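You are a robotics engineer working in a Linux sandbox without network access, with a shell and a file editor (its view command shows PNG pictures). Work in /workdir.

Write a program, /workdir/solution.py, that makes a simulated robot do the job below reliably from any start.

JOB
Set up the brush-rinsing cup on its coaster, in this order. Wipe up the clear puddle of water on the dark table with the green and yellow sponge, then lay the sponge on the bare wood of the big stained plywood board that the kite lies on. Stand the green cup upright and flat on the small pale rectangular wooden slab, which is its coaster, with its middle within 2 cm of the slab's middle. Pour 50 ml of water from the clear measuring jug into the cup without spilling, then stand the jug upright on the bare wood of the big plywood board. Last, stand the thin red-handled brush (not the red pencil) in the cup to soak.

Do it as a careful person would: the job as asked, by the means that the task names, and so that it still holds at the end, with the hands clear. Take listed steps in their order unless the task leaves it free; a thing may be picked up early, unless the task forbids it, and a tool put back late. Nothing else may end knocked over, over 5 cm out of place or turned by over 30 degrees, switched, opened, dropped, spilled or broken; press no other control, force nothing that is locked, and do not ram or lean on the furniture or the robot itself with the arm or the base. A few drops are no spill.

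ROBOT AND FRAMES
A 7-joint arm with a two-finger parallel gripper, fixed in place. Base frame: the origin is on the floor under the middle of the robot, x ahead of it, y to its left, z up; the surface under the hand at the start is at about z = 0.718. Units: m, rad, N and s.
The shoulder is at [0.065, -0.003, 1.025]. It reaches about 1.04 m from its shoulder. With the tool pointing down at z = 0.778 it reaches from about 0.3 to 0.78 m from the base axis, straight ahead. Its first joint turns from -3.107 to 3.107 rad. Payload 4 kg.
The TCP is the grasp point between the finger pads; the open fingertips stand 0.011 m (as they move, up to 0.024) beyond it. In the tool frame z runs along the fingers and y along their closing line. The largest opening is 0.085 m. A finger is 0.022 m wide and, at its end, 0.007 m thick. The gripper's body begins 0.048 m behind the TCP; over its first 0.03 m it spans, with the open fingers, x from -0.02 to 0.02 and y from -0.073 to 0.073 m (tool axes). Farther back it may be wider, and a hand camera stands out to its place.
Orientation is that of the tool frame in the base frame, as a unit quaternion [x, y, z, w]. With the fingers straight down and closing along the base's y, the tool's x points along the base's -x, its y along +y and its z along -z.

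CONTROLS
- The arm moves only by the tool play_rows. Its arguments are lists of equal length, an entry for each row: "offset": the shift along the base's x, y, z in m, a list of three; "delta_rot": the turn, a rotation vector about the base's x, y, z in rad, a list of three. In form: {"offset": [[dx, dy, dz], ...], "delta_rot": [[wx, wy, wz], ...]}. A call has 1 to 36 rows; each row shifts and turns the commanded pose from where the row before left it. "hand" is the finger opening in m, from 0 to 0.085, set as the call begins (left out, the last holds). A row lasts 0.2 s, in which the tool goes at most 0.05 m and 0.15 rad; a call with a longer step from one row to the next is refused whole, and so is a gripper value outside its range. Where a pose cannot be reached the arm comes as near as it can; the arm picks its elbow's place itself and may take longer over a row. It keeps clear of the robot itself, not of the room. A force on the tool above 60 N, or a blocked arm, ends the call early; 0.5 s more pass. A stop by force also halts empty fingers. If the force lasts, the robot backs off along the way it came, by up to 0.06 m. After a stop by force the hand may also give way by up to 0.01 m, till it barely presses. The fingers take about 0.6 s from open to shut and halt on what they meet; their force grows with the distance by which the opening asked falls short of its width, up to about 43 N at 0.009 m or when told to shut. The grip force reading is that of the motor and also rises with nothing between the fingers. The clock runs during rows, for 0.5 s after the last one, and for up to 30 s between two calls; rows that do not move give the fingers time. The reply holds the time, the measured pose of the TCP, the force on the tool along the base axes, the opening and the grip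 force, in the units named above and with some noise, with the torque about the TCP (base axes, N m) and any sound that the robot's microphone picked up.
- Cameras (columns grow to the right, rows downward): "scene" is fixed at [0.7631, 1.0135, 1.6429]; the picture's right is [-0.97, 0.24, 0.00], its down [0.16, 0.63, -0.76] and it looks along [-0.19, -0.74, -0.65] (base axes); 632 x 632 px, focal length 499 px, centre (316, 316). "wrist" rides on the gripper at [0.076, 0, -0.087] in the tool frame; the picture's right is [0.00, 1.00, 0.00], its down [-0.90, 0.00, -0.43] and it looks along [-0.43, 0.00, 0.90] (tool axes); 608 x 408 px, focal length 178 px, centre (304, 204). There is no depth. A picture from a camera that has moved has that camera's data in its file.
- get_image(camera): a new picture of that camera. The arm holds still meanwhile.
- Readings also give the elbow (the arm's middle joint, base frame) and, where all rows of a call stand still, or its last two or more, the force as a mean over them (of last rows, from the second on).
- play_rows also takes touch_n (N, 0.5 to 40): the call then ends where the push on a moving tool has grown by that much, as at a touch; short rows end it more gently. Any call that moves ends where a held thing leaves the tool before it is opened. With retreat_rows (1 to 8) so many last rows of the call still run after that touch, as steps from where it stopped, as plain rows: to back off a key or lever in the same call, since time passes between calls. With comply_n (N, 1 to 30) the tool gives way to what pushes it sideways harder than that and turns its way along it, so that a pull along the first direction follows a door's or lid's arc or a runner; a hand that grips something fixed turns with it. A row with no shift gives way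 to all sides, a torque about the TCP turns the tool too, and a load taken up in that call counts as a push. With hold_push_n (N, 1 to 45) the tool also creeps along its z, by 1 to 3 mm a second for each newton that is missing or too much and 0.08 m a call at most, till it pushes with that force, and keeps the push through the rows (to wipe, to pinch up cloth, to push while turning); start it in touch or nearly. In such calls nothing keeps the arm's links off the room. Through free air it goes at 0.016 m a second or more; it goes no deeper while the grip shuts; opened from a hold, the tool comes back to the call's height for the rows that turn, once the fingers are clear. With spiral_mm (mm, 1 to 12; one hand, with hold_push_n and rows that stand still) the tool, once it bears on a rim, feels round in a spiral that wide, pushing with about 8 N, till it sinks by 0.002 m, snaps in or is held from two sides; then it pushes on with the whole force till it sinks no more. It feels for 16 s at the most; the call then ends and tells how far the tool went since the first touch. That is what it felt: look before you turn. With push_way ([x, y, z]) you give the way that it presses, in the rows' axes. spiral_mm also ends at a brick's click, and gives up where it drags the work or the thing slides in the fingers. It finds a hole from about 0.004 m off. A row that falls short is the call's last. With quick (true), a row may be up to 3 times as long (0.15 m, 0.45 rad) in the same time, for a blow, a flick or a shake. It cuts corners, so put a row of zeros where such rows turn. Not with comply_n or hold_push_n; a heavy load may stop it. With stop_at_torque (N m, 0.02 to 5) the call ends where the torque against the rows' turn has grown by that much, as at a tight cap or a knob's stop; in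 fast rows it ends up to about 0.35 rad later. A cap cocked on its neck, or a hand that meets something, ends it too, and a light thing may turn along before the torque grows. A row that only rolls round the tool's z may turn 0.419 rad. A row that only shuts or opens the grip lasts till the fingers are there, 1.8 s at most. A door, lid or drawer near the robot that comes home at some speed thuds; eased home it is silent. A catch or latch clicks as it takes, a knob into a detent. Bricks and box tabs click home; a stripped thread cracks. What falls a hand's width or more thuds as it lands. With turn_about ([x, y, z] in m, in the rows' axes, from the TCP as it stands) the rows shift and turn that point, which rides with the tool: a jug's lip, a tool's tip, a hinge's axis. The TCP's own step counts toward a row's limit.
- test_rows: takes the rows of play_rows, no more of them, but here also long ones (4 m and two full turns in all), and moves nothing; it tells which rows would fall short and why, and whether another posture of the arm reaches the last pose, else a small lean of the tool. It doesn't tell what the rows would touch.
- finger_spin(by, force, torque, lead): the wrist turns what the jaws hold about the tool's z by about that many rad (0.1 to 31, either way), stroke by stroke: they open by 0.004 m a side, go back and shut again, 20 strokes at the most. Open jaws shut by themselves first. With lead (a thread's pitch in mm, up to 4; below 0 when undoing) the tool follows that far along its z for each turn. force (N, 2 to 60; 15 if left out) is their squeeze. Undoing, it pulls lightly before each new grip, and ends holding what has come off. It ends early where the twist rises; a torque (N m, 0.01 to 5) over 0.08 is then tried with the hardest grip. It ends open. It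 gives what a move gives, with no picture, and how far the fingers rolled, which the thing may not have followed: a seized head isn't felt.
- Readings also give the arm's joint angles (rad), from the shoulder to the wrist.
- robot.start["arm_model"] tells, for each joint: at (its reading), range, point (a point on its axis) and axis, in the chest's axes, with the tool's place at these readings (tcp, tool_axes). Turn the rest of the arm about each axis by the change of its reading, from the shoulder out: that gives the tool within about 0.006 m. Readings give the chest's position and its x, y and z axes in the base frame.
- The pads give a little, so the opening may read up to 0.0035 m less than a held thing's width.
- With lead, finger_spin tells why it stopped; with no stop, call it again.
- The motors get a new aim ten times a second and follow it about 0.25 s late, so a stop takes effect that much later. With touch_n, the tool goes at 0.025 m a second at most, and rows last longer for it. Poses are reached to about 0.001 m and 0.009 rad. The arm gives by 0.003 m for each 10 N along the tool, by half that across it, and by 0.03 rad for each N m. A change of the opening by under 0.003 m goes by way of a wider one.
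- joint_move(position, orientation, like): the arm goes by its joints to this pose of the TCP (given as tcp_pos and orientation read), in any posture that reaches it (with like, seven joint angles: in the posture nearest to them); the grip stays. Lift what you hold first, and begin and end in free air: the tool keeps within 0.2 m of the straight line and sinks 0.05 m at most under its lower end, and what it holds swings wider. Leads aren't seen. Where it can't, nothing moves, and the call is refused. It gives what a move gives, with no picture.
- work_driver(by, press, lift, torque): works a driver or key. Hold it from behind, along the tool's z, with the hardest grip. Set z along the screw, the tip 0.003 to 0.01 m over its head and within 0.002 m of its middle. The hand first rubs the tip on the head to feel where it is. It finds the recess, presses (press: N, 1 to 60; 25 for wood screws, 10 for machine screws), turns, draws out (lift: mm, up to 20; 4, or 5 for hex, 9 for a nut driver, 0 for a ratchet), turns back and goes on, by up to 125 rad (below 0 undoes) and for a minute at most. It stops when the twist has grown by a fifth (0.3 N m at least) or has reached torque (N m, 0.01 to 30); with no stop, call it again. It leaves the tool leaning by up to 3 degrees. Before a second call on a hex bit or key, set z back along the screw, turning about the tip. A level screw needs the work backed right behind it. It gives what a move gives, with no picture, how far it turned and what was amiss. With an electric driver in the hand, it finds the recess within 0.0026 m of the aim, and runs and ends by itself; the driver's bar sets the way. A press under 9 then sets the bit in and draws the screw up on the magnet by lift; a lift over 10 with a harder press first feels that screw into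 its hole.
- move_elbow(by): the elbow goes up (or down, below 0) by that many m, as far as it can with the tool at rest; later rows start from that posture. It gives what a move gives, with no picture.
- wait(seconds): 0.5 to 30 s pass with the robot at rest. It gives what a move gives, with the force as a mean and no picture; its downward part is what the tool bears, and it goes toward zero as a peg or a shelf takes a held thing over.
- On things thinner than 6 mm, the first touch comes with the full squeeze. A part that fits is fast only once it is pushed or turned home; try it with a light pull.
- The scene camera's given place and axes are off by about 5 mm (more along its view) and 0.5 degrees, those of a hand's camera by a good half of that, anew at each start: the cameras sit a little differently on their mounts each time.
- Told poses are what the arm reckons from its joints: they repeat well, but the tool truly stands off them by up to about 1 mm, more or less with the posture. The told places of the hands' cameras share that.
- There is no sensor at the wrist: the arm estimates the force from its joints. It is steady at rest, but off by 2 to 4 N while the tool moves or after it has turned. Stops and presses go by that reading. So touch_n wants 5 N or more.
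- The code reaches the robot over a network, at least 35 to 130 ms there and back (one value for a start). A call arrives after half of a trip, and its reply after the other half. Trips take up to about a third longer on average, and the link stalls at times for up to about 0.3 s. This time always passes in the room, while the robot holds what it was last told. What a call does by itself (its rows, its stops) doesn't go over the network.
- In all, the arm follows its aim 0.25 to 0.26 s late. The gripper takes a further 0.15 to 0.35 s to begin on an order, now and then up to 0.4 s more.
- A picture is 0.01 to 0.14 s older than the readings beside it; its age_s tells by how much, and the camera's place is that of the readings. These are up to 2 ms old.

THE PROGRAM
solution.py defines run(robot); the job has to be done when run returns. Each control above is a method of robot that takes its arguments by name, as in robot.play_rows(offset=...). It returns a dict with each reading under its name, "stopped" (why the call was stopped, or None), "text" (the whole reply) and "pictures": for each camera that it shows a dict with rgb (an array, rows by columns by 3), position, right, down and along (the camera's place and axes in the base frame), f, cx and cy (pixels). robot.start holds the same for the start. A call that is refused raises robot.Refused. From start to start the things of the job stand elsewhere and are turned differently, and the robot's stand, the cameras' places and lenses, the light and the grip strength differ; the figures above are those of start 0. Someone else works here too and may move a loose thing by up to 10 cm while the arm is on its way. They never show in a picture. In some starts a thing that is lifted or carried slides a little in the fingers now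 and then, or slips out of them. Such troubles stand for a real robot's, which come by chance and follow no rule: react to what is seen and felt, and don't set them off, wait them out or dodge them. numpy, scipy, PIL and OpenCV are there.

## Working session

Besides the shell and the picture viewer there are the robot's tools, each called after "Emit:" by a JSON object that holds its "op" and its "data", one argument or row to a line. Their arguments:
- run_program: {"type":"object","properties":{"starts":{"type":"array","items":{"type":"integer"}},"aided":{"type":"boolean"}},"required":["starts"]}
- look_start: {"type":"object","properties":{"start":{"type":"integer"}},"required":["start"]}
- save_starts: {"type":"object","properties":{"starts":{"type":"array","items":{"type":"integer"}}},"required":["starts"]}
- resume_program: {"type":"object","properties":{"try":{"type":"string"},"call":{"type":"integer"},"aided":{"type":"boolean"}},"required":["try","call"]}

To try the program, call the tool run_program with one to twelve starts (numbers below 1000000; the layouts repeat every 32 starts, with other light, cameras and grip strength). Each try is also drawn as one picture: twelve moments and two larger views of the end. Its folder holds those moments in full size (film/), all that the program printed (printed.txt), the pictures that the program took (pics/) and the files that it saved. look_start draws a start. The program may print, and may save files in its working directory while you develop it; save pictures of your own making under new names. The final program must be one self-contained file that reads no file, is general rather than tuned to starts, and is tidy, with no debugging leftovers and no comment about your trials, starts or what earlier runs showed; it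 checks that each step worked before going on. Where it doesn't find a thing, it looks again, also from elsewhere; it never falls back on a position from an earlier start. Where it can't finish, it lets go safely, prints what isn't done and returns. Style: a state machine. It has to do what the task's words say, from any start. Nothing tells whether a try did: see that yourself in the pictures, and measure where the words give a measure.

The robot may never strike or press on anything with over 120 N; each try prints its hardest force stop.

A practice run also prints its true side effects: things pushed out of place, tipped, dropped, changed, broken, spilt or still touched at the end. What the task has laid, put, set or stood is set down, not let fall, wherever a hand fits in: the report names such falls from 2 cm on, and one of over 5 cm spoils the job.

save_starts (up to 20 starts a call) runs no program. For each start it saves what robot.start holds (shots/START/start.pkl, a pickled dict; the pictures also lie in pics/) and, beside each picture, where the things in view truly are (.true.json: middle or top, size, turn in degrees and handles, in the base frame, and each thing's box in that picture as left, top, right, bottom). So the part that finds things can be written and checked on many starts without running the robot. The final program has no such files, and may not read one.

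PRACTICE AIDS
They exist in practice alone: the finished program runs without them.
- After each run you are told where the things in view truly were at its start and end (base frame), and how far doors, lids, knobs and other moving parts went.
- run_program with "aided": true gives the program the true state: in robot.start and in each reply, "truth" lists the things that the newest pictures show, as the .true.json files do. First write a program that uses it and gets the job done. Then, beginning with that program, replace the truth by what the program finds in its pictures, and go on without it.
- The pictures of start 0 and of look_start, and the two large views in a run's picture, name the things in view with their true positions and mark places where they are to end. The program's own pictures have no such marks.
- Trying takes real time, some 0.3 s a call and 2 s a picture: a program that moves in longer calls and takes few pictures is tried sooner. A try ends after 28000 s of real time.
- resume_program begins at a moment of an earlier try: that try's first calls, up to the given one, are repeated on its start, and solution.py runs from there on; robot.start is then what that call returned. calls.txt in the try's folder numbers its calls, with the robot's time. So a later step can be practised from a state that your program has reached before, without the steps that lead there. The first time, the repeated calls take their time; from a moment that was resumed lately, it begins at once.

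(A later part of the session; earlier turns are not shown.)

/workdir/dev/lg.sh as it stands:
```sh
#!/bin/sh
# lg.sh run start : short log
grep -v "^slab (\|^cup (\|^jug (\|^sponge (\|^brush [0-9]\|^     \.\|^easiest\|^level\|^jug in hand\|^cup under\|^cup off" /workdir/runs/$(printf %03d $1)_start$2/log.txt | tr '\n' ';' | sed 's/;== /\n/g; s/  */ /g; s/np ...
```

Emit:
{"op": "run_program", "data": {
  "starts": [34,35,36,37,38,39,40,41]
}}

```text
start 34: the program ran to its end; ended at 68 s after 47 calls; force stops 0; side effects: none; picture: runs/022_start34/film.png
truly, at the start (base frame, m): sponge middle [0.352, -0.165, 0.734]; plywood work board top [0.91, -0.03, 0.72], turned -90.0 degrees; rinse cup middle [0.32, 0.4, 0.761], turned -90.0 degrees; dye sample board middle [0.35, 0.2, 0.722], turned -90.0 degrees; measuring jug middle [0.555, 0.447, 0.79], turned 33.0 degrees; glue brush middle [0.452, 0.015, 0.721], turned -57.0 degrees; paper offcut middle [0.49, -0.137, 0.72], its own corners [[0.468, -0.098, 0.718], [0.478, -0.15, 0.722], [0.507, -0.18, 0.718], [0.499, -0.076, 0.718]], 100% lying open; paper offcut middle [0.522, -0.103, 0.719], its own corners [[0.5, -0.073, 0.718], [0.469, -0.095, 0.718], [0.558, -0.136, 0.718], [0.555, -0.103, 0.718]], 100% lying open; paper offcut middle [0.485, -0.208, 0.72], its own corners [[0.449, -0.194, 0.718], [0.46, -0.22, 0.718], [0.494, -0.223, 0.721], [0.518, -0.195, 0.718]], 100% lying open; paper offcut middle [0.523, -0.185, 0.72], its own corners [[0.502, -0.177, 0.719], [0.507, -0.187, 0.719], [0.545, -0.199, 0.718], [0.531, -0.178, 0.718]], 100% lying open; paper offcut middle [0.552, -0.07, 0.719], its own corners [[0.532, -0.057, 0.723], [0.535, -0.094, 0.719], [0.567, -0.105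, 0.718], [0.568, -0.045, 0.718]], 100% lying open; paper offcut middle [0.547, -0.164, 0.72], its own corners [[0.542, -0.139, 0.718], [0.533, -0.18, 0.718], [0.558, -0.173, 0.72], [0.559, -0.153, 0.718]], 100% lying open; line spool middle [0.505, -0.278, 0.738], turned -70.0 degrees; small open bag middle [0.505, -0.278, 0.734]
truly, at the end (base frame, m): sponge middle [0.352, -0.165, 0.734]; plywood work board top [0.91, -0.03, 0.72], turned -90.0 degrees; rinse cup middle [0.32, 0.4, 0.761], turned -90.0 degrees; dye sample board middle [0.35, 0.2, 0.722], turned -90.0 degrees; measuring jug middle [0.555, 0.447, 0.79], turned 33.0 degrees; glue brush middle [0.452, 0.015, 0.721], turned -57.0 degrees; paper offcut middle [0.49, -0.137, 0.72], its own corners [[0.468, -0.098, 0.718], [0.478, -0.15, 0.722], [0.507, -0.18, 0.718], [0.499, -0.076, 0.718]], 100% lying open; paper offcut middle [0.485, -0.208, 0.72], its own corners [[0.449, -0.194, 0.718], [0.46, -0.22, 0.718], [0.494, -0.223, 0.721], [0.518, -0.195, 0.718]], 100% lying open; paper offcut middle [0.522, -0.103, 0.719], its own corners [[0.5, -0.073, 0.718], [0.469, -0.095, 0.718], [0.558, -0.136, 0.718], [0.555, -0.103, 0.718]], 100% lying open; paper offcut middle [0.523, -0.185, 0.72], its own corners [[0.502, -0.177, 0.719], [0.507, -0.187, 0.719], [0.545, -0.199, 0.718], [0.531, -0.178, 0.718]], 100% lying open; line spool middle [0.505, -0.278, 0.738], turned -70.0 degrees; small open bag middle [0.505, -0.278, 0.734]; paper offcut middle [0.547, -0.164, 0.72], its own corners [[0.542, -0.139, 0.718], [0.533, -0.18, 0.718], [0.558, -0.173, 0.72], [0.559, -0.153, 0.718]], 100% lying open; paper offcut middle [0.552, -0.07, 0.719], its own corners [[0.532, -0.057, 0.723], [0.535, -0.094, 0.719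], [0.567, -0.105, 0.718], [0.568, -0.045, 0.718]], 100% lying open
Could not take the sponge: it found no way there; nothing moved
Could not take the sponge: it found no way there; nothing moved
Could not take the sponge: it found no way there; nothing moved
Could not take the sponge: it found no way there; nothing moved
Could not take the sponge: it found no way there; nothing moved
Could not take the sponge: it found no way there; nothing moved
Could not take the sponge: it found no way there; nothing moved
Could not take the sponge: it found no way there; nothing moved
Not done: wipe up the puddle; lay the sponge on the board; stand the cup on its coaster; pour 50 ml into the cup; stand the jug on the board; stand the brush in the cup

start 35: the program ran to its end; ended at 379 s after 185 calls; force stops 0; side effects: none; picture: runs/022_start35/film.png
truly, at the start (base frame, m): sponge middle [0.35, -0.009, 0.734]; plywood work board top [0.91, -0.03, 0.72], turned -90.0 degrees; rinse cup middle [0.32, 0.4, 0.761], turned -90.0 degrees; dye sample board middle [0.368, 0.205, 0.722], turned -179.0 degrees; measuring jug middle [0.448, 0.407, 0.79], turned -90.0 degrees; glue brush middle [0.35, -0.116, 0.721], turned -178.0 degrees
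truly, at the end (base frame, m): sponge middle [0.699, 0.009, 0.736]; plywood work board top [0.91, -0.03, 0.72], turned -90.0 degrees; rinse cup middle [0.368, 0.205, 0.77], turned -90.0 degrees; dye sample board middle [0.368, 0.205, 0.722], turned -179.0 degrees; measuring jug middle [0.686, 0.172, 0.792], turned -135.0 degrees; glue brush middle [0.387, 0.19, 0.802], turned 148.0 degrees; paper offcut middle [0.552, -0.07, 0.719], its own corners [[0.532, -0.057, 0.723], [0.535, -0.094, 0.719], [0.567, -0.105, 0.718], [0.568, -0.046, 0.718]], 100% lying open; paper scrap middle [0.713, 0.083, 0.721], its own corners [[0.7, 0.087, 0.72], [0.715, 0.07, 0.72], [0.724, 0.076, 0.72], [0.712, 0.097, 0.72]], 100% lying open; paper offcut middle [0.522, -0.103, 0.719], its own corners [[0.5, -0.073, 0.718], [0.469, -0.096, 0.718], [0.558, -0.136, 0.718], [0.555, -0.103, 0.718]], 100% lying open; paper offcut middle [0.547, -0.164, 0.72], its own corners [[0.542, -0.139, 0.718], [0.533, -0.18, 0.718], [0.558, -0.173, 0.72], [0.559, -0.153, 0.718]], 100% lying open; paper offcut middle [0.49, -0.137, 0.72], its own corners [[0.468, -0.098, 0.718], [0.478, -0.15, 0.722], [0.507, -0.18, 0.718], [0.499, -0.076, 0.718]], 100% lying open; paper offcut middle [0.523, -0.185, 0.72], its own corners [[0.502, -0.177, 0.719], [0.507, -0.187, 0.719], [0.545, -0.2, 0.718], [0.531, -0.178, 0.718]], 100% lying open; glue jar middle [0.818, 0.146, 0.766], turned -58.0 degrees; paper offcut middle [0.485, -0.208, 0.72], its own corners [[0.449, -0.194, 0.718], [0.46, -0.22, 0.718], [0.494, -0.223, 0.721], [0.518, -0.195, 0.718]], 100% lying open; line spool middle [0.505, -0.278, 0.738], turned -70.0 degrees; small open bag middle [0.505, -0.278, 0.734]
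Poured 51 ml.
The job is done.

start 36: the program ran to its end; ended at 314 s after 164 calls; force stops 0; side effects: none; picture: runs/022_start36/film.png
truly, at the start (base frame, m): sponge middle [0.408, -0.119, 0.734]; plywood work board top [0.91, -0.03, 0.72], turned -90.0 degrees; rinse cup middle [0.326, 0.391, 0.761], turned 103.0 degrees; dye sample board middle [0.35, 0.2, 0.722], turned -90.0 degrees; measuring jug middle [0.548, 0.3, 0.79], turned -39.0 degrees; glue brush middle [0.451, -0.007, 0.721], turned 2.0 degrees
truly, at the end (base frame, m): sponge middle [0.7, 0.006, 0.736]; plywood work board top [0.91, -0.03, 0.72], turned -90.0 degrees; rinse cup middle [0.35, 0.199, 0.77], turned 103.0 degrees; dye sample board middle [0.35, 0.2, 0.722], turned -90.0 degrees; measuring jug middle [0.672, 0.168, 0.792], turned -130.0 degrees; glue brush middle [0.328, 0.21, 0.802], turned -30.0 degrees; paper offcut middle [0.552, -0.07, 0.719], its own corners [[0.532, -0.057, 0.723], [0.535, -0.094, 0.719], [0.567, -0.105, 0.718], [0.568, -0.046, 0.718]], 100% lying open; paper scrap middle [0.713, 0.083, 0.721], its own corners [[0.7, 0.087, 0.72], [0.715, 0.07, 0.72], [0.724, 0.076, 0.72], [0.712, 0.097, 0.72]], 100% lying open; paper offcut middle [0.522, -0.103, 0.719], its own corners [[0.5, -0.073, 0.718], [0.469, -0.096, 0.718], [0.558, -0.136, 0.718], [0.555, -0.103, 0.718]], 100% lying open; paper offcut middle [0.547, -0.164, 0.72], its own corners [[0.542, -0.139, 0.718], [0.533, -0.18, 0.718], [0.558, -0.173, 0.72], [0.559, -0.153, 0.718]], 100% lying open; paper offcut middle [0.49, -0.137, 0.72], its own corners [[0.468, -0.098, 0.718], [0.478, -0.15, 0.722], [0.507, -0.18, 0.718], [0.499, -0.076, 0.718]], 100% lying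 open; paper offcut middle [0.523, -0.185, 0.72], its own corners [[0.502, -0.177, 0.719], [0.507, -0.187, 0.719], [0.545, -0.2, 0.718], [0.531, -0.178, 0.718]], 100% lying open; glue jar middle [0.818, 0.146, 0.766], turned -58.0 degrees; paper offcut middle [0.485, -0.208, 0.72], its own corners [[0.449, -0.194, 0.718], [0.46, -0.22, 0.718], [0.494, -0.223, 0.721], [0.518, -0.195, 0.718]], 100% lying open; line spool middle [0.505, -0.278, 0.738], turned -70.0 degrees; small open bag middle [0.505, -0.278, 0.734]
Poured 47 ml.
The job is done.

start 37: the program ran to its end; ended at 334 s after 171 calls; force stops 0; side effects: none; picture: runs/022_start37/film.png
truly, at the start (base frame, m): sponge middle [0.342, 0.035, 0.734]; plywood work board top [0.91, 0.07, 0.72], turned -90.0 degrees; rinse cup middle [0.326, 0.498, 0.761], turned -82.0 degrees; dye sample board middle [0.348, 0.291, 0.722], turned 27.0 degrees; measuring jug middle [0.561, 0.381, 0.792], turned 59.0 degrees; glue brush middle [0.527, 0.174, 0.721], turned 47.0 degrees
truly, at the end (base frame, m): sponge middle [0.702, 0.107, 0.736]; plywood work board top [0.91, 0.07, 0.72], turned -90.0 degrees; rinse cup middle [0.347, 0.29, 0.77], turned -82.0 degrees; dye sample board middle [0.348, 0.291, 0.722], turned 27.0 degrees; measuring jug middle [0.681, 0.278, 0.792], turned -122.0 degrees; glue brush middle [0.325, 0.297, 0.802], turned -19.0 degrees; paper offcut middle [0.552, 0.03, 0.719], its own corners [[0.532, 0.043, 0.723], [0.535, 0.006, 0.719], [0.567, -0.005, 0.718], [0.568, 0.054, 0.718]], 100% lying open; paper scrap middle [0.713, 0.183, 0.721], its own corners [[0.7, 0.187, 0.72], [0.715, 0.17, 0.72], [0.724, 0.176, 0.72], [0.712, 0.197, 0.72]], 100%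 lying open; paper offcut middle [0.522, -0.003, 0.719], its own corners [[0.5, 0.027, 0.718], [0.469, 0.004, 0.718], [0.558, -0.036, 0.718], [0.555, -0.003, 0.718]], 100% lying open; paper offcut middle [0.547, -0.064, 0.72], its own corners [[0.542, -0.039, 0.718], [0.533, -0.08, 0.718], [0.558, -0.073, 0.72], [0.559, -0.053, 0.718]], 100% lying open; paper offcut middle [0.49, -0.037, 0.72], its own corners [[0.468, 0.002, 0.718], [0.478, -0.05, 0.722], [0.507, -0.08, 0.718], [0.499, 0.024, 0.718]], 100% lying open; paper offcut middle [0.523, -0.085, 0.72], its own corners [[0.502, -0.077, 0.719], [0.507, -0.087, 0.719], [0.545, -0.1, 0.718], [0.531, -0.078, 0.718]], 100% lying open; glue jar middle [0.818, 0.246, 0.766], turned -58.0 degrees; paper offcut middle [0.485, -0.108, 0.72], its own corners [[0.449, -0.094, 0.718], [0.46, -0.12, 0.718], [0.494, -0.123, 0.721], [0.518, -0.095, 0.718]], 100% lying open; line spool middle [0.505, -0.178, 0.738], turned -70.0 degrees; small open bag middle [0.505, -0.178, 0.734]
Poured 48 ml.
The job is done.

start 38: the program ran to its end; ended at 300 s after 157 calls; force stops 0; side effects: none; picture: runs/022_start38/film.png
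truly, at the start (base frame, m): sponge middle [0.306, -0.237, 0.734]; plywood work board top [0.91, -0.08, 0.72], turned -90.0 degrees; rinse cup middle [0.32, 0.35, 0.761], turned -90.0 degrees; dye sample board middle [0.35, 0.15, 0.722], turned -90.0 degrees; measuring jug middle [0.549, 0.366, 0.79], turned 94.0 degrees; glue brush middle [0.351, -0.079, 0.721], turned -162.0 degrees
truly, at the end (base frame, m): sponge middle [0.697, -0.046, 0.736]; plywood work board top [0.91, -0.08, 0.72], turned -90.0 degrees; rinse cup middle [0.35, 0.149, 0.77], turned -91.0 degrees; dye sample board middle [0.35, 0.15, 0.722], turned -90.0 degrees; measuring jug middle [0.667, 0.142, 0.792], turned 158.0 degrees; glue brush middle [0.363, 0.129, 0.803], turned 128.0 degrees; paper offcut middle [0.552, -0.12, 0.719], its own corners [[0.532, -0.107, 0.723], [0.535, -0.144, 0.719], [0.567, -0.155, 0.718], [0.568, -0.096, 0.718]], 100% lying open; paper scrap middle [0.713, 0.033, 0.721], its own corners [[0.7, 0.037, 0.72], [0.715, 0.02, 0.72], [0.724, 0.026, 0.72], [0.712, 0.047, 0.72]], 100% lying open; paper offcut middle [0.522, -0.153, 0.719], its own corners [[0.5, -0.123, 0.718], [0.469, -0.146, 0.718], [0.558, -0.186, 0.718], [0.555, -0.153, 0.718]], 100% lying open; paper offcut middle [0.547, -0.214, 0.72], its own corners [[0.542, -0.189, 0.718], [0.533, -0.23, 0.718], [0.558, -0.223, 0.72], [0.559, -0.203, 0.718]], 100% lying open; paper offcut middle [0.49, -0.187, 0.72], its own corners [[0.468, -0.148, 0.718], [0.478, -0.2, 0.722], [0.507, -0.23, 0.718], [0.499, -0.126, 0.718]], 100% lying open; paper offcut middle [0.523, -0.235, 0.72], its own corners [[0.502, -0.227, 0.719], [0.507, -0.237, 0.719], [0.545, -0.25, 0.718], [0.531, -0.228, 0.718]], 100%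 lying open; glue jar middle [0.818, 0.096, 0.766], turned -58.0 degrees; paper offcut middle [0.485, -0.258, 0.72], its own corners [[0.449, -0.244, 0.718], [0.46, -0.27, 0.718], [0.494, -0.273, 0.721], [0.518, -0.245, 0.718]], 100% lying open; line spool middle [0.505, -0.328, 0.738], turned -70.0 degrees; small open bag middle [0.505, -0.328, 0.734]
Poured 47 ml.
The job is done.

start 39: the program ran to its end; ended at 420 s after 218 calls; force stops 0; side effects: none; picture: runs/022_start39/film.png
truly, at the start (base frame, m): sponge middle [0.322, -0.103, 0.734]; plywood work board top [0.91, 0.07, 0.72], turned -90.0 degrees; rinse cup middle [0.32, 0.5, 0.761], turned -90.0 degrees; dye sample board middle [0.345, 0.288, 0.722], turned -135.0 degrees; measuring jug middle [0.484, 0.599, 0.79], turned 9.0 degrees; glue brush middle [0.353, 0.025, 0.721], turned -1.0 degrees
truly, at the end (base frame, m): sponge middle [0.697, 0.108, 0.736]; plywood work board top [0.91, 0.07, 0.72], turned -90.0 degrees; rinse cup middle [0.345, 0.287, 0.77], turned -91.0 degrees; dye sample board middle [0.345, 0.288, 0.722], turned -135.0 degrees; measuring jug middle [0.686, 0.279, 0.792], turned -138.0 degrees; glue brush middle [0.345, 0.263, 0.802], turned 88.0 degrees; paper offcut middle [0.552, 0.03, 0.719], its own corners [[0.532, 0.043, 0.723], [0.535, 0.006, 0.719], [0.567, -0.005, 0.718], [0.568, 0.054, 0.718]], 100% lying open; paper offcut middle [0.522, -0.003, 0.719], its own corners [[0.5, 0.027, 0.718], [0.469, 0.004, 0.718], [0.558, -0.036, 0.718], [0.555, -0.003, 0.718]], 100% lying open; paper scrap middle [0.713, 0.183, 0.721], its own corners [[0.7, 0.187, 0.72], [0.715, 0.17, 0.72], [0.724, 0.176, 0.72], [0.712, 0.197, 0.72]],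 100% lying open; paper offcut middle [0.547, -0.064, 0.72], its own corners [[0.542, -0.039, 0.718], [0.533, -0.08, 0.718], [0.558, -0.073, 0.72], [0.559, -0.053, 0.718]], 100% lying open; paper offcut middle [0.49, -0.037, 0.72], its own corners [[0.468, 0.002, 0.718], [0.478, -0.05, 0.722], [0.507, -0.08, 0.718], [0.499, 0.024, 0.718]], 100% lying open; paper offcut middle [0.523, -0.085, 0.72], its own corners [[0.502, -0.077, 0.719], [0.507, -0.087, 0.719], [0.545, -0.1, 0.718], [0.531, -0.078, 0.718]], 100% lying open; glue jar middle [0.818, 0.246, 0.766], turned -58.0 degrees; paper offcut middle [0.485, -0.108, 0.72], its own corners [[0.449, -0.094, 0.718], [0.46, -0.12, 0.718], [0.494, -0.123, 0.721], [0.518, -0.095, 0.718]], 100% lying open; line spool middle [0.505, -0.178, 0.738], turned -70.0 degrees; small open bag middle [0.505, -0.178, 0.734]
Poured 51 ml.
The job is done.

start 40: the program ran to its end; ended at 350 s after 179 calls; force stops 0; side effects: none; picture: runs/022_start40/film.png
truly, at the start (base frame, m): sponge middle [0.26, -0.094, 0.734]; plywood work board top [0.91, 0.02, 0.72], turned -90.0 degrees; rinse cup middle [0.32, 0.45, 0.761], turned -90.0 degrees; dye sample board middle [0.36, 0.248, 0.722], turned 0.0 degrees; measuring jug middle [0.553, 0.504, 0.79], turned -17.0 degrees; glue brush middle [0.385, -0.013, 0.721], turned 128.0 degrees; paper offcut middle [0.552, -0.02, 0.719], its own corners [[0.532, -0.007, 0.723], [0.535, -0.044, 0.719], [0.567, -0.055, 0.718], [0.568, 0.004, 0.718]], 100% lying open; paper offcut middle [0.522, -0.053, 0.719], its own corners [[0.5, -0.023, 0.718], [0.469, -0.046, 0.718], [0.558, -0.086, 0.718], [0.555, -0.053, 0.718]], 100% lying open; paper offcut middle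 [0.49, -0.087, 0.72], its own corners [[0.468, -0.048, 0.718], [0.478, -0.1, 0.722], [0.507, -0.13, 0.718], [0.499, -0.026, 0.718]], 100% lying open
truly, at the end (base frame, m): sponge middle [0.697, 0.058, 0.736]; plywood work board top [0.91, 0.02, 0.72], turned -90.0 degrees; rinse cup middle [0.36, 0.249, 0.77], turned -91.0 degrees; dye sample board middle [0.36, 0.248, 0.722], turned 0.0 degrees; measuring jug middle [0.679, 0.231, 0.792], turned -124.0 degrees; glue brush middle [0.373, 0.229, 0.802], turned 126.0 degrees; paper offcut middle [0.552, -0.02, 0.719], its own corners [[0.532, -0.007, 0.723], [0.535, -0.044, 0.719], [0.567, -0.055, 0.718], [0.568, 0.004, 0.718]], 100% lying open; paper scrap middle [0.713, 0.133, 0.721], its own corners [[0.7, 0.137, 0.72], [0.715, 0.12, 0.72], [0.724, 0.126, 0.72], [0.712, 0.147, 0.72]], 100% lying open; paper offcut middle [0.522, -0.053, 0.719], its own corners [[0.5, -0.023, 0.718], [0.469, -0.046, 0.718], [0.558, -0.086, 0.718], [0.555, -0.053, 0.718]], 100% lying open; paper offcut middle [0.547, -0.114, 0.72], its own corners [[0.542, -0.089, 0.718], [0.533, -0.13, 0.718], [0.558, -0.123, 0.72], [0.559, -0.103, 0.718]], 100% lying open; paper offcut middle [0.49, -0.087, 0.72], its own corners [[0.468, -0.048, 0.718], [0.478, -0.1, 0.722], [0.507, -0.13, 0.718], [0.499, -0.026, 0.718]], 100% lying open; paper offcut middle [0.523, -0.135, 0.72], its own corners [[0.502, -0.127, 0.719], [0.507, -0.137, 0.719], [0.545, -0.15, 0.718], [0.531, -0.128, 0.718]], 100% lying open; glue jar middle [0.818, 0.196, 0.766], turned -58.0 degrees; paper offcut middle [0.485, -0.158, 0.72], its own corners [[0.449, -0.144, 0.718], [0.46, -0.17, 0.718], [0.494, -0.173, 0.721], [0.518, -0.145, 0.718]], 100% lying open; line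 spool middle [0.505, -0.228, 0.738], turned -70.0 degrees; small open bag middle [0.505, -0.228, 0.734]
Poured 49 ml.
The job is done.

start 41: the program ran to its end; ended at 404 s after 226 calls; force stops 0; side effects: none; picture: runs/022_start41/film.png
truly, at the start (base frame, m): sponge middle [0.313, -0.025, 0.734]; plywood work board top [0.91, 0.07, 0.72], turned -90.0 degrees; rinse cup middle [0.327, 0.489, 0.761], turned -129.0 degrees; dye sample board middle [0.35, 0.3, 0.722], turned -90.0 degrees; measuring jug middle [0.29, 0.64, 0.79], turned 164.0 degrees; glue brush middle [0.288, 0.172, 0.721], turned 152.0 degrees
truly, at the end (base frame, m): sponge middle [0.698, 0.108, 0.736]; plywood work board top [0.91, 0.07, 0.72], turned -90.0 degrees; rinse cup middle [0.351, 0.299, 0.77], turned -129.0 degrees; dye sample board middle [0.35, 0.3, 0.722], turned -90.0 degrees; measuring jug middle [0.682, 0.274, 0.792], turned -137.0 degrees; glue brush middle [0.375, 0.294, 0.803], turned 169.0 degrees; paper offcut middle [0.552, 0.03, 0.719], its own corners [[0.532, 0.043, 0.723], [0.535, 0.006, 0.719], [0.567, -0.005, 0.718], [0.568, 0.054, 0.718]], 100% lying open; paper offcut middle [0.522, -0.003, 0.719], its own corners [[0.5, 0.027, 0.718], [0.469, 0.004, 0.718], [0.558, -0.036, 0.718], [0.555, -0.003, 0.718]], 100% lying open; paper scrap middle [0.713, 0.183, 0.721], its own corners [[0.7, 0.187, 0.72], [0.715, 0.17, 0.72], [0.724, 0.176, 0.72], [0.712, 0.197, 0.72]], 100% lying open; paper offcut middle [0.547, -0.064, 0.72], its own corners [[0.542, -0.039, 0.718], [0.533, -0.08, 0.718], [0.558, -0.073, 0.72], [0.559, -0.053, 0.718]], 100% lying open; paper offcut middle [0.49, -0.037, 0.72], its own corners [[0.468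, 0.002, 0.718], [0.478, -0.05, 0.722], [0.507, -0.08, 0.718], [0.499, 0.024, 0.718]], 100% lying open; paper offcut middle [0.523, -0.085, 0.72], its own corners [[0.502, -0.077, 0.719], [0.507, -0.087, 0.719], [0.545, -0.1, 0.718], [0.531, -0.078, 0.718]], 100% lying open; glue jar middle [0.818, 0.246, 0.766], turned -58.0 degrees; paper offcut middle [0.485, -0.108, 0.72], its own corners [[0.449, -0.094, 0.718], [0.46, -0.12, 0.718], [0.494, -0.123, 0.721], [0.518, -0.095, 0.718]], 100% lying open; line spool middle [0.505, -0.178, 0.738], turned -70.0 degrees; small open bag middle [0.505, -0.178, 0.734]
Poured 59 ml.
Could not take the brush: the brush is no longer before the fingers
The brush is no longer where it was.
Could not take the brush: the brush is not safe in the fingers
The brush has left the fingers.
Could not stand the brush in the cup: the arm was stopped: stopped in row 8: the held thing left the tool; the commanded pose is now the measured one
The brush has left the fingers.
The brush is no longer where it was.
The job is done.
```

```bash
cd /workdir/dev; cat mk/out.txt | tail -30; wc -l parts/*.py; ./lg.sh 022 34 200 | head -60
```

```text
18 294 brush ['shift_brush'] (0.01, 'wipe') 13 ["stand the brush in the cup: the hand can't get to the cup"]
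10 255 slab [] (0.003, 'wipe') 8 ["stand the cup on its coaster: the hand can't set the cup down there", 'FAIL']
24 326 cup [] (0.001, 'take_cup') 6 []
18 299 brush ['shift_brush'] (0.01, 'wipe') 10 ["stand the brush in the cup: the hand can't get to the cup"]
7 245 slab ['turn_jug', 'shift_brush'] (0.003, 'wipe') 9 ["stand the brush in the cup: the hand can't get to the cup"]
352 runs; longest 18 turn 56 shift 52
   19 parts/00_head.py
   13 parts/05_const.py
   20 parts/07_dbg.py
   91 parts/10_geometry.py
  214 parts/20_camera.py
   81 parts/22_edges.py
  472 parts/30_things.py
  203 parts/40_arm.py
  235 parts/50_hand.py
  737 parts/60_job.py
 2085 total
grep: /workdir/runs/018_start34/log.txt: No such file or directory
```

```bash
cd /workdir/dev; cat parts/00_head.py parts/05_const.py parts/07_dbg.py parts/10_geometry.py parts/40_arm.py
```

```text
"""Wipes up the puddle and sets up the brush-rinsing cup on its coaster."""

import collections
import contextlib
import copy
import enum
import itertools

import cv2
import numpy as np
from scipy import ndimage, optimize
from scipy.sparse import csgraph
from scipy.spatial import cKDTree
from scipy.spatial.transform import Rotation

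UP = np.array([0.0, 0.0, 1.0])
TABLE_Z = 0.718
BOARD_Z = TABLE_Z + 0.002


AREA_LOW, AREA_HIGH = (0.12, -0.52), (0.92, 0.92)
TABLE_COLOUR = np.array([98.0, 78.0, 59.0])

WIDEST = 0.085
PAD_CORNER = np.array([-0.011, 0.0, 0.024])
MOUNT_SPREAD = [0.003, 0.003, 0.004, 0.006, 0.006, 0.006]
FINGER_OUTLINE_OPEN = np.array([[0.26, 0.08], [0.50, 0.08], [0.78, 0.38], [1.15, 0.40],
                                [1.85, 1.10], [1.85, 1.30], [0.00, 1.30], [0.00, 0.60],
                                [0.40, 0.62], [0.26, 0.36]])
FINGER_OUTLINE_SHUT = np.array([[0.00, 0.02], [0.14, 0.02], [0.26, 0.22], [0.60, 0.33],
                                [1.60, 1.00], [1.85, 1.30], [0.00, 1.30], [0.00, 0.60],
                                [0.00, 0.62], [0.00, 0.36]])
def DBG(*a): print(*a,file=_LOG()); _LOG().flush()
_PICS=[]; _F=[]; _N=[0]
def _LOG():
    if not _F: _F.append(open('log.txt','w'))
    return _F[0]
_print=print
def _print2(*a,**k):
    _print(*a,**k)
    if 'file' not in k: DBG('PRINT',*a)
def DBG_PIC(arm):
    import json
    _N[0]+=1
    _PICS.append(dict(gap=arm.gap,mount=list(arm.mount),gains=[float(x) for x in arm.gains],p=list(arm.pose.p),R=arm.pose.R.tolist(),t=arm.reading['t'])); json.dump(_PICS,open('picmeta.json','w'))
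    DBG('   pic',len(_PICS)-1)
def DBG_READING(arm,opt):
    l=arm.reading; _N[0]+=1
    extra={k:v for k,v in l.items() if k not in ('t','tcp_pos','contact_force','ft_torque','finger_gap','finger_force','joint angles','stopped','text','pictures','truth','arm_model','elbow','chest position','chest axes','orientation',"joints allow a turn about the tool's z of",'mean force')}
    DBG('     .',_N[0],l['t'],l['tcp_pos'],'F',l['contact_force'],'g',l['finger_gap'],l['finger_force'],'q',np.round(l['joint angles'],1).tolist(),opt or '',str(extra).replace("the force on the tool changed by as much as was asked; the commanded pose now lies on the row's line, as far along as the tool go",'touch')[:250] if extra else '')
if __name__!='sol': print=_print2
else: DBG=print

# ---------------------------------------------------------------- geometry

def unit(v):
    v = np.asarray(v, float)
    return v / np.linalg.norm(v, axis=-1, keepdims=True)


def turn(vector):
    return Rotation.from_rotvec(vector).as_matrix()


def turn_between(start, end):
    return Rotation.from_matrix(end @ start.T).as_rotvec()


def wrap(angle):
    return (angle + np.pi) % (2 * np.pi) - np.pi


def heading(angle):
    return np.array([np.cos(angle), np.sin(angle), 0.0])


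def bearing(v):
    return float(np.arctan2(v[1], v[0]))


def at_height(p, z):
    return np.array([p[0], p[1], z], float)


def apart(a, b):
    return float(np.hypot(a[0] - b[0], a[1] - b[1]))


def tool_axes(yaw, lean=0.0):
    """Fingers down with the camera's side toward yaw; lean points the fingers toward yaw."""
    return turn(yaw * UP) @ np.diag([1.0, -1.0, -1.0]) @ turn([0, lean, 0])


def circle(radius, z, count=72):
    a = np.linspace(0, 2 * np.pi, count, endpoint=False)
    return np.c_[radius * np.cos(a), radius * np.sin(a), np.full(count, z)]


class Pose:
    """A rigid placement: origin p, and axes as the columns of R."""

    def __init__(self, p, R=None):
        self.p = np.array(p, float)
        self.R = np.eye(3) if R is None else np.array(R, float)

    def __matmul__(self, other):
        return Pose(self.p + self.R @ other.p, self.R @ other.R)

    def __call__(self, points):
        return np.asarray(points, float) @ self.R.T + self.p

    def inverse(self):
        return Pose(-self.R.T @ self.p, self.R.T)

    def shifted(self, by):
        return Pose(self.p + by, self.R)

    def raised_to(self, z):
        return Pose(at_height(self.p, z), self.R)

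    def nudged(self, step):
        """Shifted and turned by six small numbers, in its own axes."""
        return self @ Pose(step[:3], turn(step[3:]))

    def toward(self, other, share):
        return Pose(self.p + share * (other.p - self.p),
                    turn(share * turn_between(self.R, other.R)) @ self.R)

    def gap_to(self, other):
        return np.linalg.norm(other.p - self.p), np.linalg.norm(turn_between(self.R, other.R))

    @property
    def yaw(self):
        return bearing(self.R[:, 0])

    @property
    def tilt(self):
        return float(np.arccos(np.clip(self.R[2, 2], -1, 1)))


def standing(p, z, yaw=0.0):
    return Pose(at_height(p, z), turn(yaw * UP))


# ---------------------------------------------------------------- arm

class Trouble(Exception):
    """A step did not go as it should."""


class Kinematics:
    """The arm's joints, for telling beforehand which ways it can go."""

    MARGIN = 0.10

    def __init__(self, start):
        model = start["arm_model"]
        chest = Pose(start["chest position"], np.transpose(start["chest axes"]))
        self.rest = np.array(model["at"])
        self.low, self.high = np.transpose(model["range"]) + [[self.MARGIN], [-self.MARGIN]]
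        self.low[3] += 0.15
        self.points = chest(model["point"])
        self.axes = unit(model["axis"]) @ chest.R.T
        self.crosses = [np.cross(np.eye(3), axis) for axis in self.axes]
        self.tool = chest @ Pose(model["tcp"], np.transpose(model["tool_axes"]))
        self.pivot = at_height(self.points[0], 0)

    def forward(self, joints):
        R, shift, points, axes = np.eye(3), np.zeros(3), [], []
        for point, axis, K, a in zip(self.points, self.axes, self.crosses, joints - self.rest):
            points.append(R @ point + shift)
            axes.append(R @ axis)
            R = R @ (np.eye(3) + np.sin(a) * K + (1 - np.cos(a)) * K @ K)
            shift = points[-1] - R @ point
        return Pose(shift, R) @ self.tool, np.array(points), np.array(axes)

    def first_guess(self, goal):
        wrist = goal([0, 0, -0.31]) - self.pivot
        joints = np.array([bearing(wrist), 0.6, 0.0, 1.4, 0.0, 1.1, 0.0])
        M = self.forward(joints)[0].R.T @ goal.R
        joints[6] = -np.arctan2(M[1, 0] - M[0, 1], M[0, 0] + M[1, 1])
        return joints

    def solve(self, goal, near=None):
        """Joint angles for a pose, or None where the arm doesn't get there."""
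        joints = self.first_guess(goal) if near is None else np.array(near, float)
        for _ in range(25):
            joints = np.clip(joints, self.low, self.high)
            pose, points, axes = self.forward(joints)
            error = np.r_[goal.p - pose.p, 0.3 * turn_between(pose.R, goal.R)]
            if np.linalg.norm(error) < 5e-4:
                return joints
            J = np.vstack([np.cross(axes, pose.p - points).T, 0.3 * axes.T])
            for _ in range(2):
                step = J.T @ np.linalg.solve(J @ J.T + 1e-4 * np.eye(6), error)
                stuck = np.where(step < 0, joints <= self.low, joints >= self.high)
                if not stuck.any():
                    break
                J[:, stuck] = 0
            joints = joints + step * min(1.0, 0.3 / (np.abs(step).max() + 1e-9))
        return None

    def trace(self, poses, joints=None):
        """The joint angles along a list of poses, or None where one is out of reach."""
        chain = []
        for pose in poses:
            solved = self.solve(pose, joints)
            if solved is None or (chain and np.abs(solved - joints).max() > 1.0):
                return None
            joints = solved
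            chain.append(joints)
        return np.array(chain)

    def strain(self, chain):
        """Grows as the joints near their ends or the wrist nears being straight."""
        room = np.minimum(chain - self.low, self.high - chain).min()
        return max(0.0, 0.2 - room) + max(0.0, 0.45 - np.abs(chain[:, 5]).min())

    def polar(self, pose):
        """Bearing, reach, height, yaw against the bearing, and the lean's two parts."""
        offset = pose.p - self.pivot
        axis = np.cross(-UP, pose.R[:, 2])
        lean = axis * np.arccos(np.clip(-pose.R[2, 2], -1, 1)) / max(np.linalg.norm(axis), 1e-9)
        yaw = bearing((turn(-lean) @ pose.R)[:, 0])
        return np.r_[bearing(offset), np.hypot(*offset[:2]), offset[2],
                     wrap(yaw - bearing(offset)), (turn(-yaw * UP) @ lean)[:2]]

    def swings(self, start, goal):
        """Two lists of poses that lead round the robot's stand, one for each way of the wrist."""
        a, b = self.polar(start), self.polar(goal)
        short = wrap(b[3] - a[3])
        for roll in (short, short - np.copysign(2 * np.pi, short)):
            b[3] = a[3] + roll
            count = int(np.abs((b - a) * [20, 35, 35, 5, 6, 6]).max()) + 2
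            yield [Pose(self.pivot + reach * heading(side) + z * UP,
                        turn((side + yaw) * UP) @ turn([*lean, 0]) @ tool_axes(0))
                   for side, reach, z, yaw, *lean in np.linspace(a, b, count)]

    def best_swing(self, start, end, onward, joints):
        """The shorter swing, unless only the other keeps the last joint off its stops; or None."""
        strained = None
        for poses in self.swings(start, end):
            chain = self.trace(poses + [onward], joints)
            if chain is not None:
                if self.low[6] + 0.01 < chain[-1, 6] < self.high[6] - 0.01:
                    return poses
                strained = strained or poses
        return strained


class Arm:
    """Moves the robot and keeps its newest readings."""

    ROW_TIME, MOST_ROWS = 0.2, 36

    def __init__(self, robot):
        self.robot = robot
        self.reading = robot.start
        self.kinematics = Kinematics(robot.start)
        self.mount, self.gains = np.zeros(6), np.ones(3)
        self.newest = View(robot.start["pictures"]["wrist"], gap=self.gap)
        self.camera = self.pose.inverse() @ self.newest.told

    @property
    def pose(self):
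        return Pose(self.reading["tcp_pos"],
                    Rotation.from_quat(self.reading["orientation"]).as_matrix())

    @property
    def joints(self):
        return np.array(self.reading["joint angles"])

    @property
    def gap(self):
        return self.reading["finger_gap"]

    @property
    def touched(self):
        return "changed by as much as was asked" in self.reading["text"]

    def play(self, poses, **options):
        """One call with a row for each pose. Tells whether it ran to its end."""
        steps = list(zip([self.pose] + poses, poses))
        self.reading = self.robot.play_rows(
            offset=[(b.p - a.p).tolist() for a, b in steps],
            delta_rot=[turn_between(a.R, b.R).tolist() for a, b in steps], **options)
        DBG_READING(self, options)
        return not self.reading["stopped"]

    def follow(self, poses, speed=0.2, spin=0.6, **options):
        """Goes through the poses, easing in and out. Tells whether it got through unstopped."""
        way = [self.pose] + list(poses)
        lengths = np.array([a.gap_to(b) for a, b in zip(way, way[1:])])
        clock = np.r_[0, np.cumsum((lengths / [speed, spin]).max(1) / self.ROW_TIME + 1e-6)]
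        ramp = 0 if options.keys() & {"touch_n", "hold_push_n"} else 3
        calls = int(np.ceil(clock[-1] / (self.MOST_ROWS - ramp)))
        rows = np.arange(int(np.ceil(clock[-1] / calls)) + ramp)
        paces = np.minimum(np.minimum(rows, rows[::-1]), ramp) + 1.0
        for call in range(calls):
            times = clock[-1] * (call + np.cumsum(paces) / paces.sum()) / calls
            places = np.interp(times, clock, np.arange(len(way)))
            legs = np.minimum(places.astype(int), len(way) - 2)
            if not self.play([way[i].toward(way[i + 1], s - i) for i, s in zip(legs, places)],
                             **options):
                return False
        return True

    def move(self, poses, **options):
        """Like follow, for ways that should be free."""
        if not self.follow(poses, **options):
            raise Trouble("the arm was stopped: " + self.reading["stopped"])
        distance, angle = self.pose.gap_to(poses[-1])
        if distance > 0.008 or angle > 0.06:
            raise Trouble("the arm fell short of its aim")

    def take_posture(self, goal, joints):
        self.reading = self.robot.joint_move(
            position=goal.p.tolist(), orientation=Rotation.from_matrix(goal.R).as_quat().tolist(),
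            like=joints.tolist())
        DBG_READING(self, "posture")
        if self.reading["stopped"]:
            raise Trouble("the arm was stopped: " + self.reading["stopped"])

    def grip(self, opening):
        self.play([self.pose], hand=float(opening))

    def wait(self, seconds):
        self.reading = self.robot.wait(seconds=seconds)
        DBG_READING(self, "wait")

    def look(self):
        picture = self.robot.get_image(camera="wrist")["pictures"]["wrist"]
        DBG_PIC(self)
        self.newest = View(picture, self.mount, self.gains, self.gap)
        return self.newest

    def pose_in(self, view):
        """Where the tool was when this picture was taken."""
        return view.told @ self.camera.inverse()

    def foresee(self, pose):
        """A view that tells what the camera would cover with the tool at this pose."""
        view = copy.copy(self.newest)
        view.pose = pose @ self.camera
        return view
```

```bash
cd /workdir/dev; cat parts/50_hand.py
```

```text
# ---------------------------------------------------------------- hand

def hand_spheres(gap):
    """Spheres round the fingers, gripper, camera and wrist: x, y, z in the tool, and radius."""
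    tip = np.interp(gap, [0.02, 0.06, WIDEST], [0.024, 0.019, 0.011])
    half = np.array([[x, gap / 2 + 0.0035, tip - back, 0.006]
                     for x in (-0.006, 0.006) for back in (0.005, 0.015, 0.026)]
                    + [[0, gap / 2 + 0.012, tip - 0.045, 0.018], [0, gap / 3 + 0.025, -0.062, 0.024],
                       [0.055, 0.028, -0.15, 0.028]])
    middle = [[0, 0, -0.095, 0.04], [-0.04, 0, -0.085, 0.026], [0.083, 0, -0.1, 0.024],
              [0, 0, -0.15, 0.05], [0, 0, -0.2, 0.05], [0, 0, -0.25, 0.05], [0, 0, -0.31, 0.06]]
    return np.vstack([half, half * [1, -1, 1, 1], middle])


class Hand:
    """Moves the gripper, and what it holds, between the things on the table."""

    OVER_ALL = TABLE_Z + 0.21
    POSTURE_HEIGHT = TABLE_Z + 0.28

    def __init__(self, arm, things):
        self.arm, self.kinematics, self.things = arm, arm.kinematics, things
        self.held = self.taken_at = self.hold = self.first_hold = self.opening = self.gaps = None
        self.stand = vessel_surface(0.09, 0.09, 0.4) + self.kinematics.pivot + TABLE_Z * UP

    def others(self, *spared):
        return [thing for thing in self.things
                if thing.pose is not None and thing is not self.held and thing not in spared]

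    def obstacles(self, *spared):
        return cKDTree(np.vstack([self.stand] + [t.pose(t.surface) for t in self.others(*spared)]))

    def spheres(self, gap, load=None, hold=None):
        if load is None:
            return hand_spheres(gap)
        points = hold(load.surface[::3])
        return np.vstack([hand_spheres(gap), np.c_[points, np.full(len(points), 0.005)]])

    @staticmethod
    def room(poses, spheres, obstacles):
        """For each pose: how near the spheres come to an obstacle, up to 0.04 m."""
        distance = obstacles.query([pose(spheres[:, :3]) for pose in poses],
                                   distance_upper_bound=0.1)[0]
        return np.minimum((distance - spheres[:, 3]).min(1), 0.04)

    def outward(self, p):
        return bearing(at_height(p, 0) - self.kinematics.pivot)

    def way_to(self, goal, least_z):
        """Poses that lead up, round and down to the goal, no higher than needed; or None."""
        start = self.arm.pose
        spheres, obstacles = self.spheres(self.arm.gap, self.held, self.hold), self.obstacles()
        for z in np.arange(least_z, TABLE_Z + 0.42, 0.025):
            ends = [pose.raised_to(max(z, pose.p[2])) for pose in (start, goal)]
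            poses = self.kinematics.best_swing(*ends, goal, self.arm.joints)
            if poses:
                room = self.room(poses, spheres, obstacles)
                if room.min() > min(0.03, room[0] - 0.003, room[-1] - 0.003):
                    return poses + [goal]
        return None

    def go(self, goal, least_z):
        way = self.way_to(goal, least_z)
        if way is None:
            raise Trouble("there is no free way for the hand")
        self.arm.move(way, **self.pace)

    @property
    def pace(self):
        if isinstance(self.held, (Cup, Jug)):
            return {"speed": 0.09, "spin": 0.35}
        return {"speed": 0.14 if self.held else 0.22, "spin": 0.7}

    def travel(self, goal):
        """Takes the empty hand over everything to a high pose, and the arm to an easy posture."""
        joints = self.kinematics.solve(goal)
        if joints is None:
            raise Trouble("a place above the table is out of reach")
        way = self.way_to(goal, self.OVER_ALL)
        if way:
            self.arm.follow(way, **self.pace)
        if np.abs(self.arm.joints - joints).max() > 0.35 or self.arm.pose.gap_to(goal)[0] > 0.01:
            if self.arm.pose.p[2] < self.OVER_ALL + 0.015:
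                self.rise()
            self.arm.take_posture(goal, joints)

    def rise(self):
        """Takes the empty hand straight up, or slantwise where that is not free or out of reach."""
        def merit(way):
            return (self.room(way, hand_spheres(self.arm.gap), self.obstacles()).min() > 0.002,
                    self.kinematics.trace(way, self.arm.joints) is not None)

        here, ways = self.arm.pose, []
        upright = tool_axes(bearing(np.cross(UP, here.R[:, 1])))
        for inward, R in itertools.product((0, 0.05, 0.1, 0.2, -0.05), (here.R, upright)):
            goal = Pose(here.p - inward * heading(self.outward(here.p)), R)
            ways.append([here.toward(goal.raised_to(self.POSTURE_HEIGHT), share)
                         for share in np.linspace(0.15, 1, 7)])
        self.arm.follow(max(ways, key=merit), speed=0.12)

    def look_down_on(self, spot, roll=0.0, higher=0.0):
        """A picture of a spot from above, with the empty hand."""
        z, outward = self.POSTURE_HEIGHT + higher, self.outward(spot)
        for nearer, twist, lean in itertools.product((0, 0.1, 0.2), (0, 1.6, -1.6, 2.4),
                                                     (0.1, 0.3, -0.1, 0.5, -0.3, -0.5)):
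            R = tool_axes(outward + roll + twist, lean)
            aim = at_height(spot, TABLE_Z + 0.04) - 0.065 * R[:, 0] - nearer * heading(outward)
            goal = Pose(aim + R[:, 2] * (z - aim[2]) / R[2, 2], R)
            if apart(goal.p, self.kinematics.pivot) > 0.24 and self.kinematics.solve(goal) is not None:
                self.travel(goal)
                return self.arm.look()
        raise Trouble("a place to look from is out of reach")

    def unblocked(self, view, *spared, tool=None):
        """The view without the parts that things hide, the held one included."""
        bodies = [thing.body() for thing in self.others(*spared)]
        bodies += [t.pose(t.HANDLE * [1.06, 2, 1]) for t in self.others(*spared) if isinstance(t, Jug)]
        if self.held:
            bodies.append(((tool or self.arm.pose_in(view)) @ self.hold)(self.held.shape))
        return view.without(*bodies)

    def look_at(self, points, R, least_z, spared=(), unlike=None):
        """Goes the least way that gives a clear sight of these points, and takes a picture."""
        here, middle = self.arm.pose.p, np.mean(points, 0)
        forward = unit(np.cross(UP, R[:, 1]))
        places = [at_height(middle, z) - ahead * forward + aside * R[:, 1]
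                  for z in least_z + np.arange(0, 0.2, 0.03) for ahead in np.arange(-0.09, 0.25, 0.03)
                  for aside in (0, 0.06, -0.06, 0.12, -0.12, 0.18, -0.18)]
        for p in sorted(places, key=lambda p: np.linalg.norm(p - here) + apart(p, middle) + 2 * p[2]):
            pose = Pose(p, R)
            view = self.arm.foresee(pose)
            if unlike is not None and apart(view.pose.p, unlike.pose.p) < 0.08:
                continue
            if (view.covers(points) > 0.95 and self.is_roomy(pose)
                    and self.unblocked(view, *spared, tool=pose).covers(points) > 0.9):
                way = self.way_to(pose, least_z)
                if way:
                    self.arm.move(way, **self.pace)
                    return self.arm.look()
        raise Trouble("there is no clear sight")

    def is_roomy(self, pose):
        spheres = self.spheres(self.arm.gap, self.held, self.hold)
        return self.room([pose], spheres, self.obstacles())[0] > 0.025

    def easiest(self, options, spheres, *spared, dearest=np.inf, from_here=False):
        """Of (cost, poses) pairs, the poses with the most room and the least strain; or None.

        With from_here, a free way must also lead to the first of the poses.
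        """
        obstacles, best = self.obstacles(*spared), None
        for cost, poses in sorted(options, key=lambda option: option[0]):
            room = self.room(poses, spheres, obstacles).min()
            cost += 40 * max(0.0, 0.025 - room)
            chain = self.kinematics.trace(poses) if room > 0.001 and cost < dearest else None
            if chain is not None:
                cost += 2 * self.kinematics.strain(chain)
                if cost < dearest and (not from_here or self.way_to(poses[0], poses[0].p[2])):
                    dearest, best = cost, poses
        DBG("easiest", round(dearest, 2)) if best else None
        return best

    def approach(self, ready, opening):
        """Brings the empty hand to the pose from which it takes a thing."""
        if abs(self.arm.gap - opening) > 0.003:
            self.arm.grip(opening)
        near = apart(ready.p, self.arm.pose.p) < 0.02 and self.arm.pose.gap_to(ready)[1] < 0.2
        least_z = ready.p[2] if near else self.OVER_ALL
        if self.way_to(ready, least_z) is None:
            self.travel(ready.raised_to(self.POSTURE_HEIGHT))
        self.go(ready, least_z)

    def shut_on(self, thing, opening, gaps):
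        """Grips a thing; gaps are the least and the most opening that show that it is held."""
        self.arm.grip(opening)
        self.opening, self.gaps = opening, gaps
        if not self.feels_load():
            raise Trouble(f"the fingers missed the {thing.name}")
        self.held, self.taken_at = thing, thing.pose
        self.hold = self.first_hold = self.arm.pose.inverse() @ thing.pose

    def feels_load(self):
        gap, force = self.arm.gap, self.arm.reading["finger_force"]
        return self.gaps[0] <= gap <= self.gaps[1] and (force > 1.5 or gap > self.opening + 0.002)

    def lift(self, by):
        self.arm.move([self.arm.pose.shifted(by * UP)], speed=0.06)

    def check_hold(self, view=None):
        """Sees that the thing is still in the fingers. Tells whether it has shifted there."""
        view = view or self.arm.look()
        tool = self.arm.pose_in(view)
        pose = self.held.in_hand(view, tool, tool @ self.first_hold)
        if pose is None or not self.feels_load():
            raise Trouble(f"the {self.held.name} is not safe in the fingers")
        hold = tool.inverse() @ pose
        shifted = self.shift_from(hold) > 0.006
        DBG(self.held.name, "in hand", ((hold @ self.first_hold.inverse()).p * 1e3).round(1).tolist(), np.degrees(turn_between(self.first_hold.R, hold.R)).round(1).tolist(), "SHIFTED" * int(shifted))
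        if shifted:
            self.hold = hold
        return shifted

    def shift_from(self, hold):
        """How far, at most, the held thing's parts are from where that hold would have them."""
        return np.linalg.norm(hold(self.held.shape) - self.hold(self.held.shape), axis=1).max()

    def carrying(self, pose):
        """The tool's pose that has the held thing at this pose."""
        return pose @ self.hold.inverse()

    def touch_down(self, goal):
        """Lowers the hand until it bears on something. Returns how far above the goal that was."""
        leeway = 0.015 + (self.shift_from(self.first_hold) if self.held else 0)
        heights = []
        for _ in range(3):
            unstopped = self.arm.follow([goal.shifted(-leeway * UP)], speed=0.018, touch_n=6)
            if not unstopped and not self.arm.touched:
                raise Trouble("the arm was stopped: " + self.arm.reading["stopped"])
            height = self.arm.pose.p[2] - goal.p[2]
            DBG("touch", round(height, 4))
            if height < 0.003 or any(abs(height - h) < 0.002 for h in heights):
                break
            heights.append(height)
            self.arm.play([self.arm.pose.shifted(0.008 * UP)])
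        return height

    def let_go(self, opening, back):
        """Opens the fingers and draws the hand back along them."""
        if self.held:
            self.held.pose = self.arm.pose @ self.hold
        self.held = None
        self.arm.grip(opening)
        self.arm.follow([self.arm.pose @ Pose([0, 0, -back])], speed=0.07)
```

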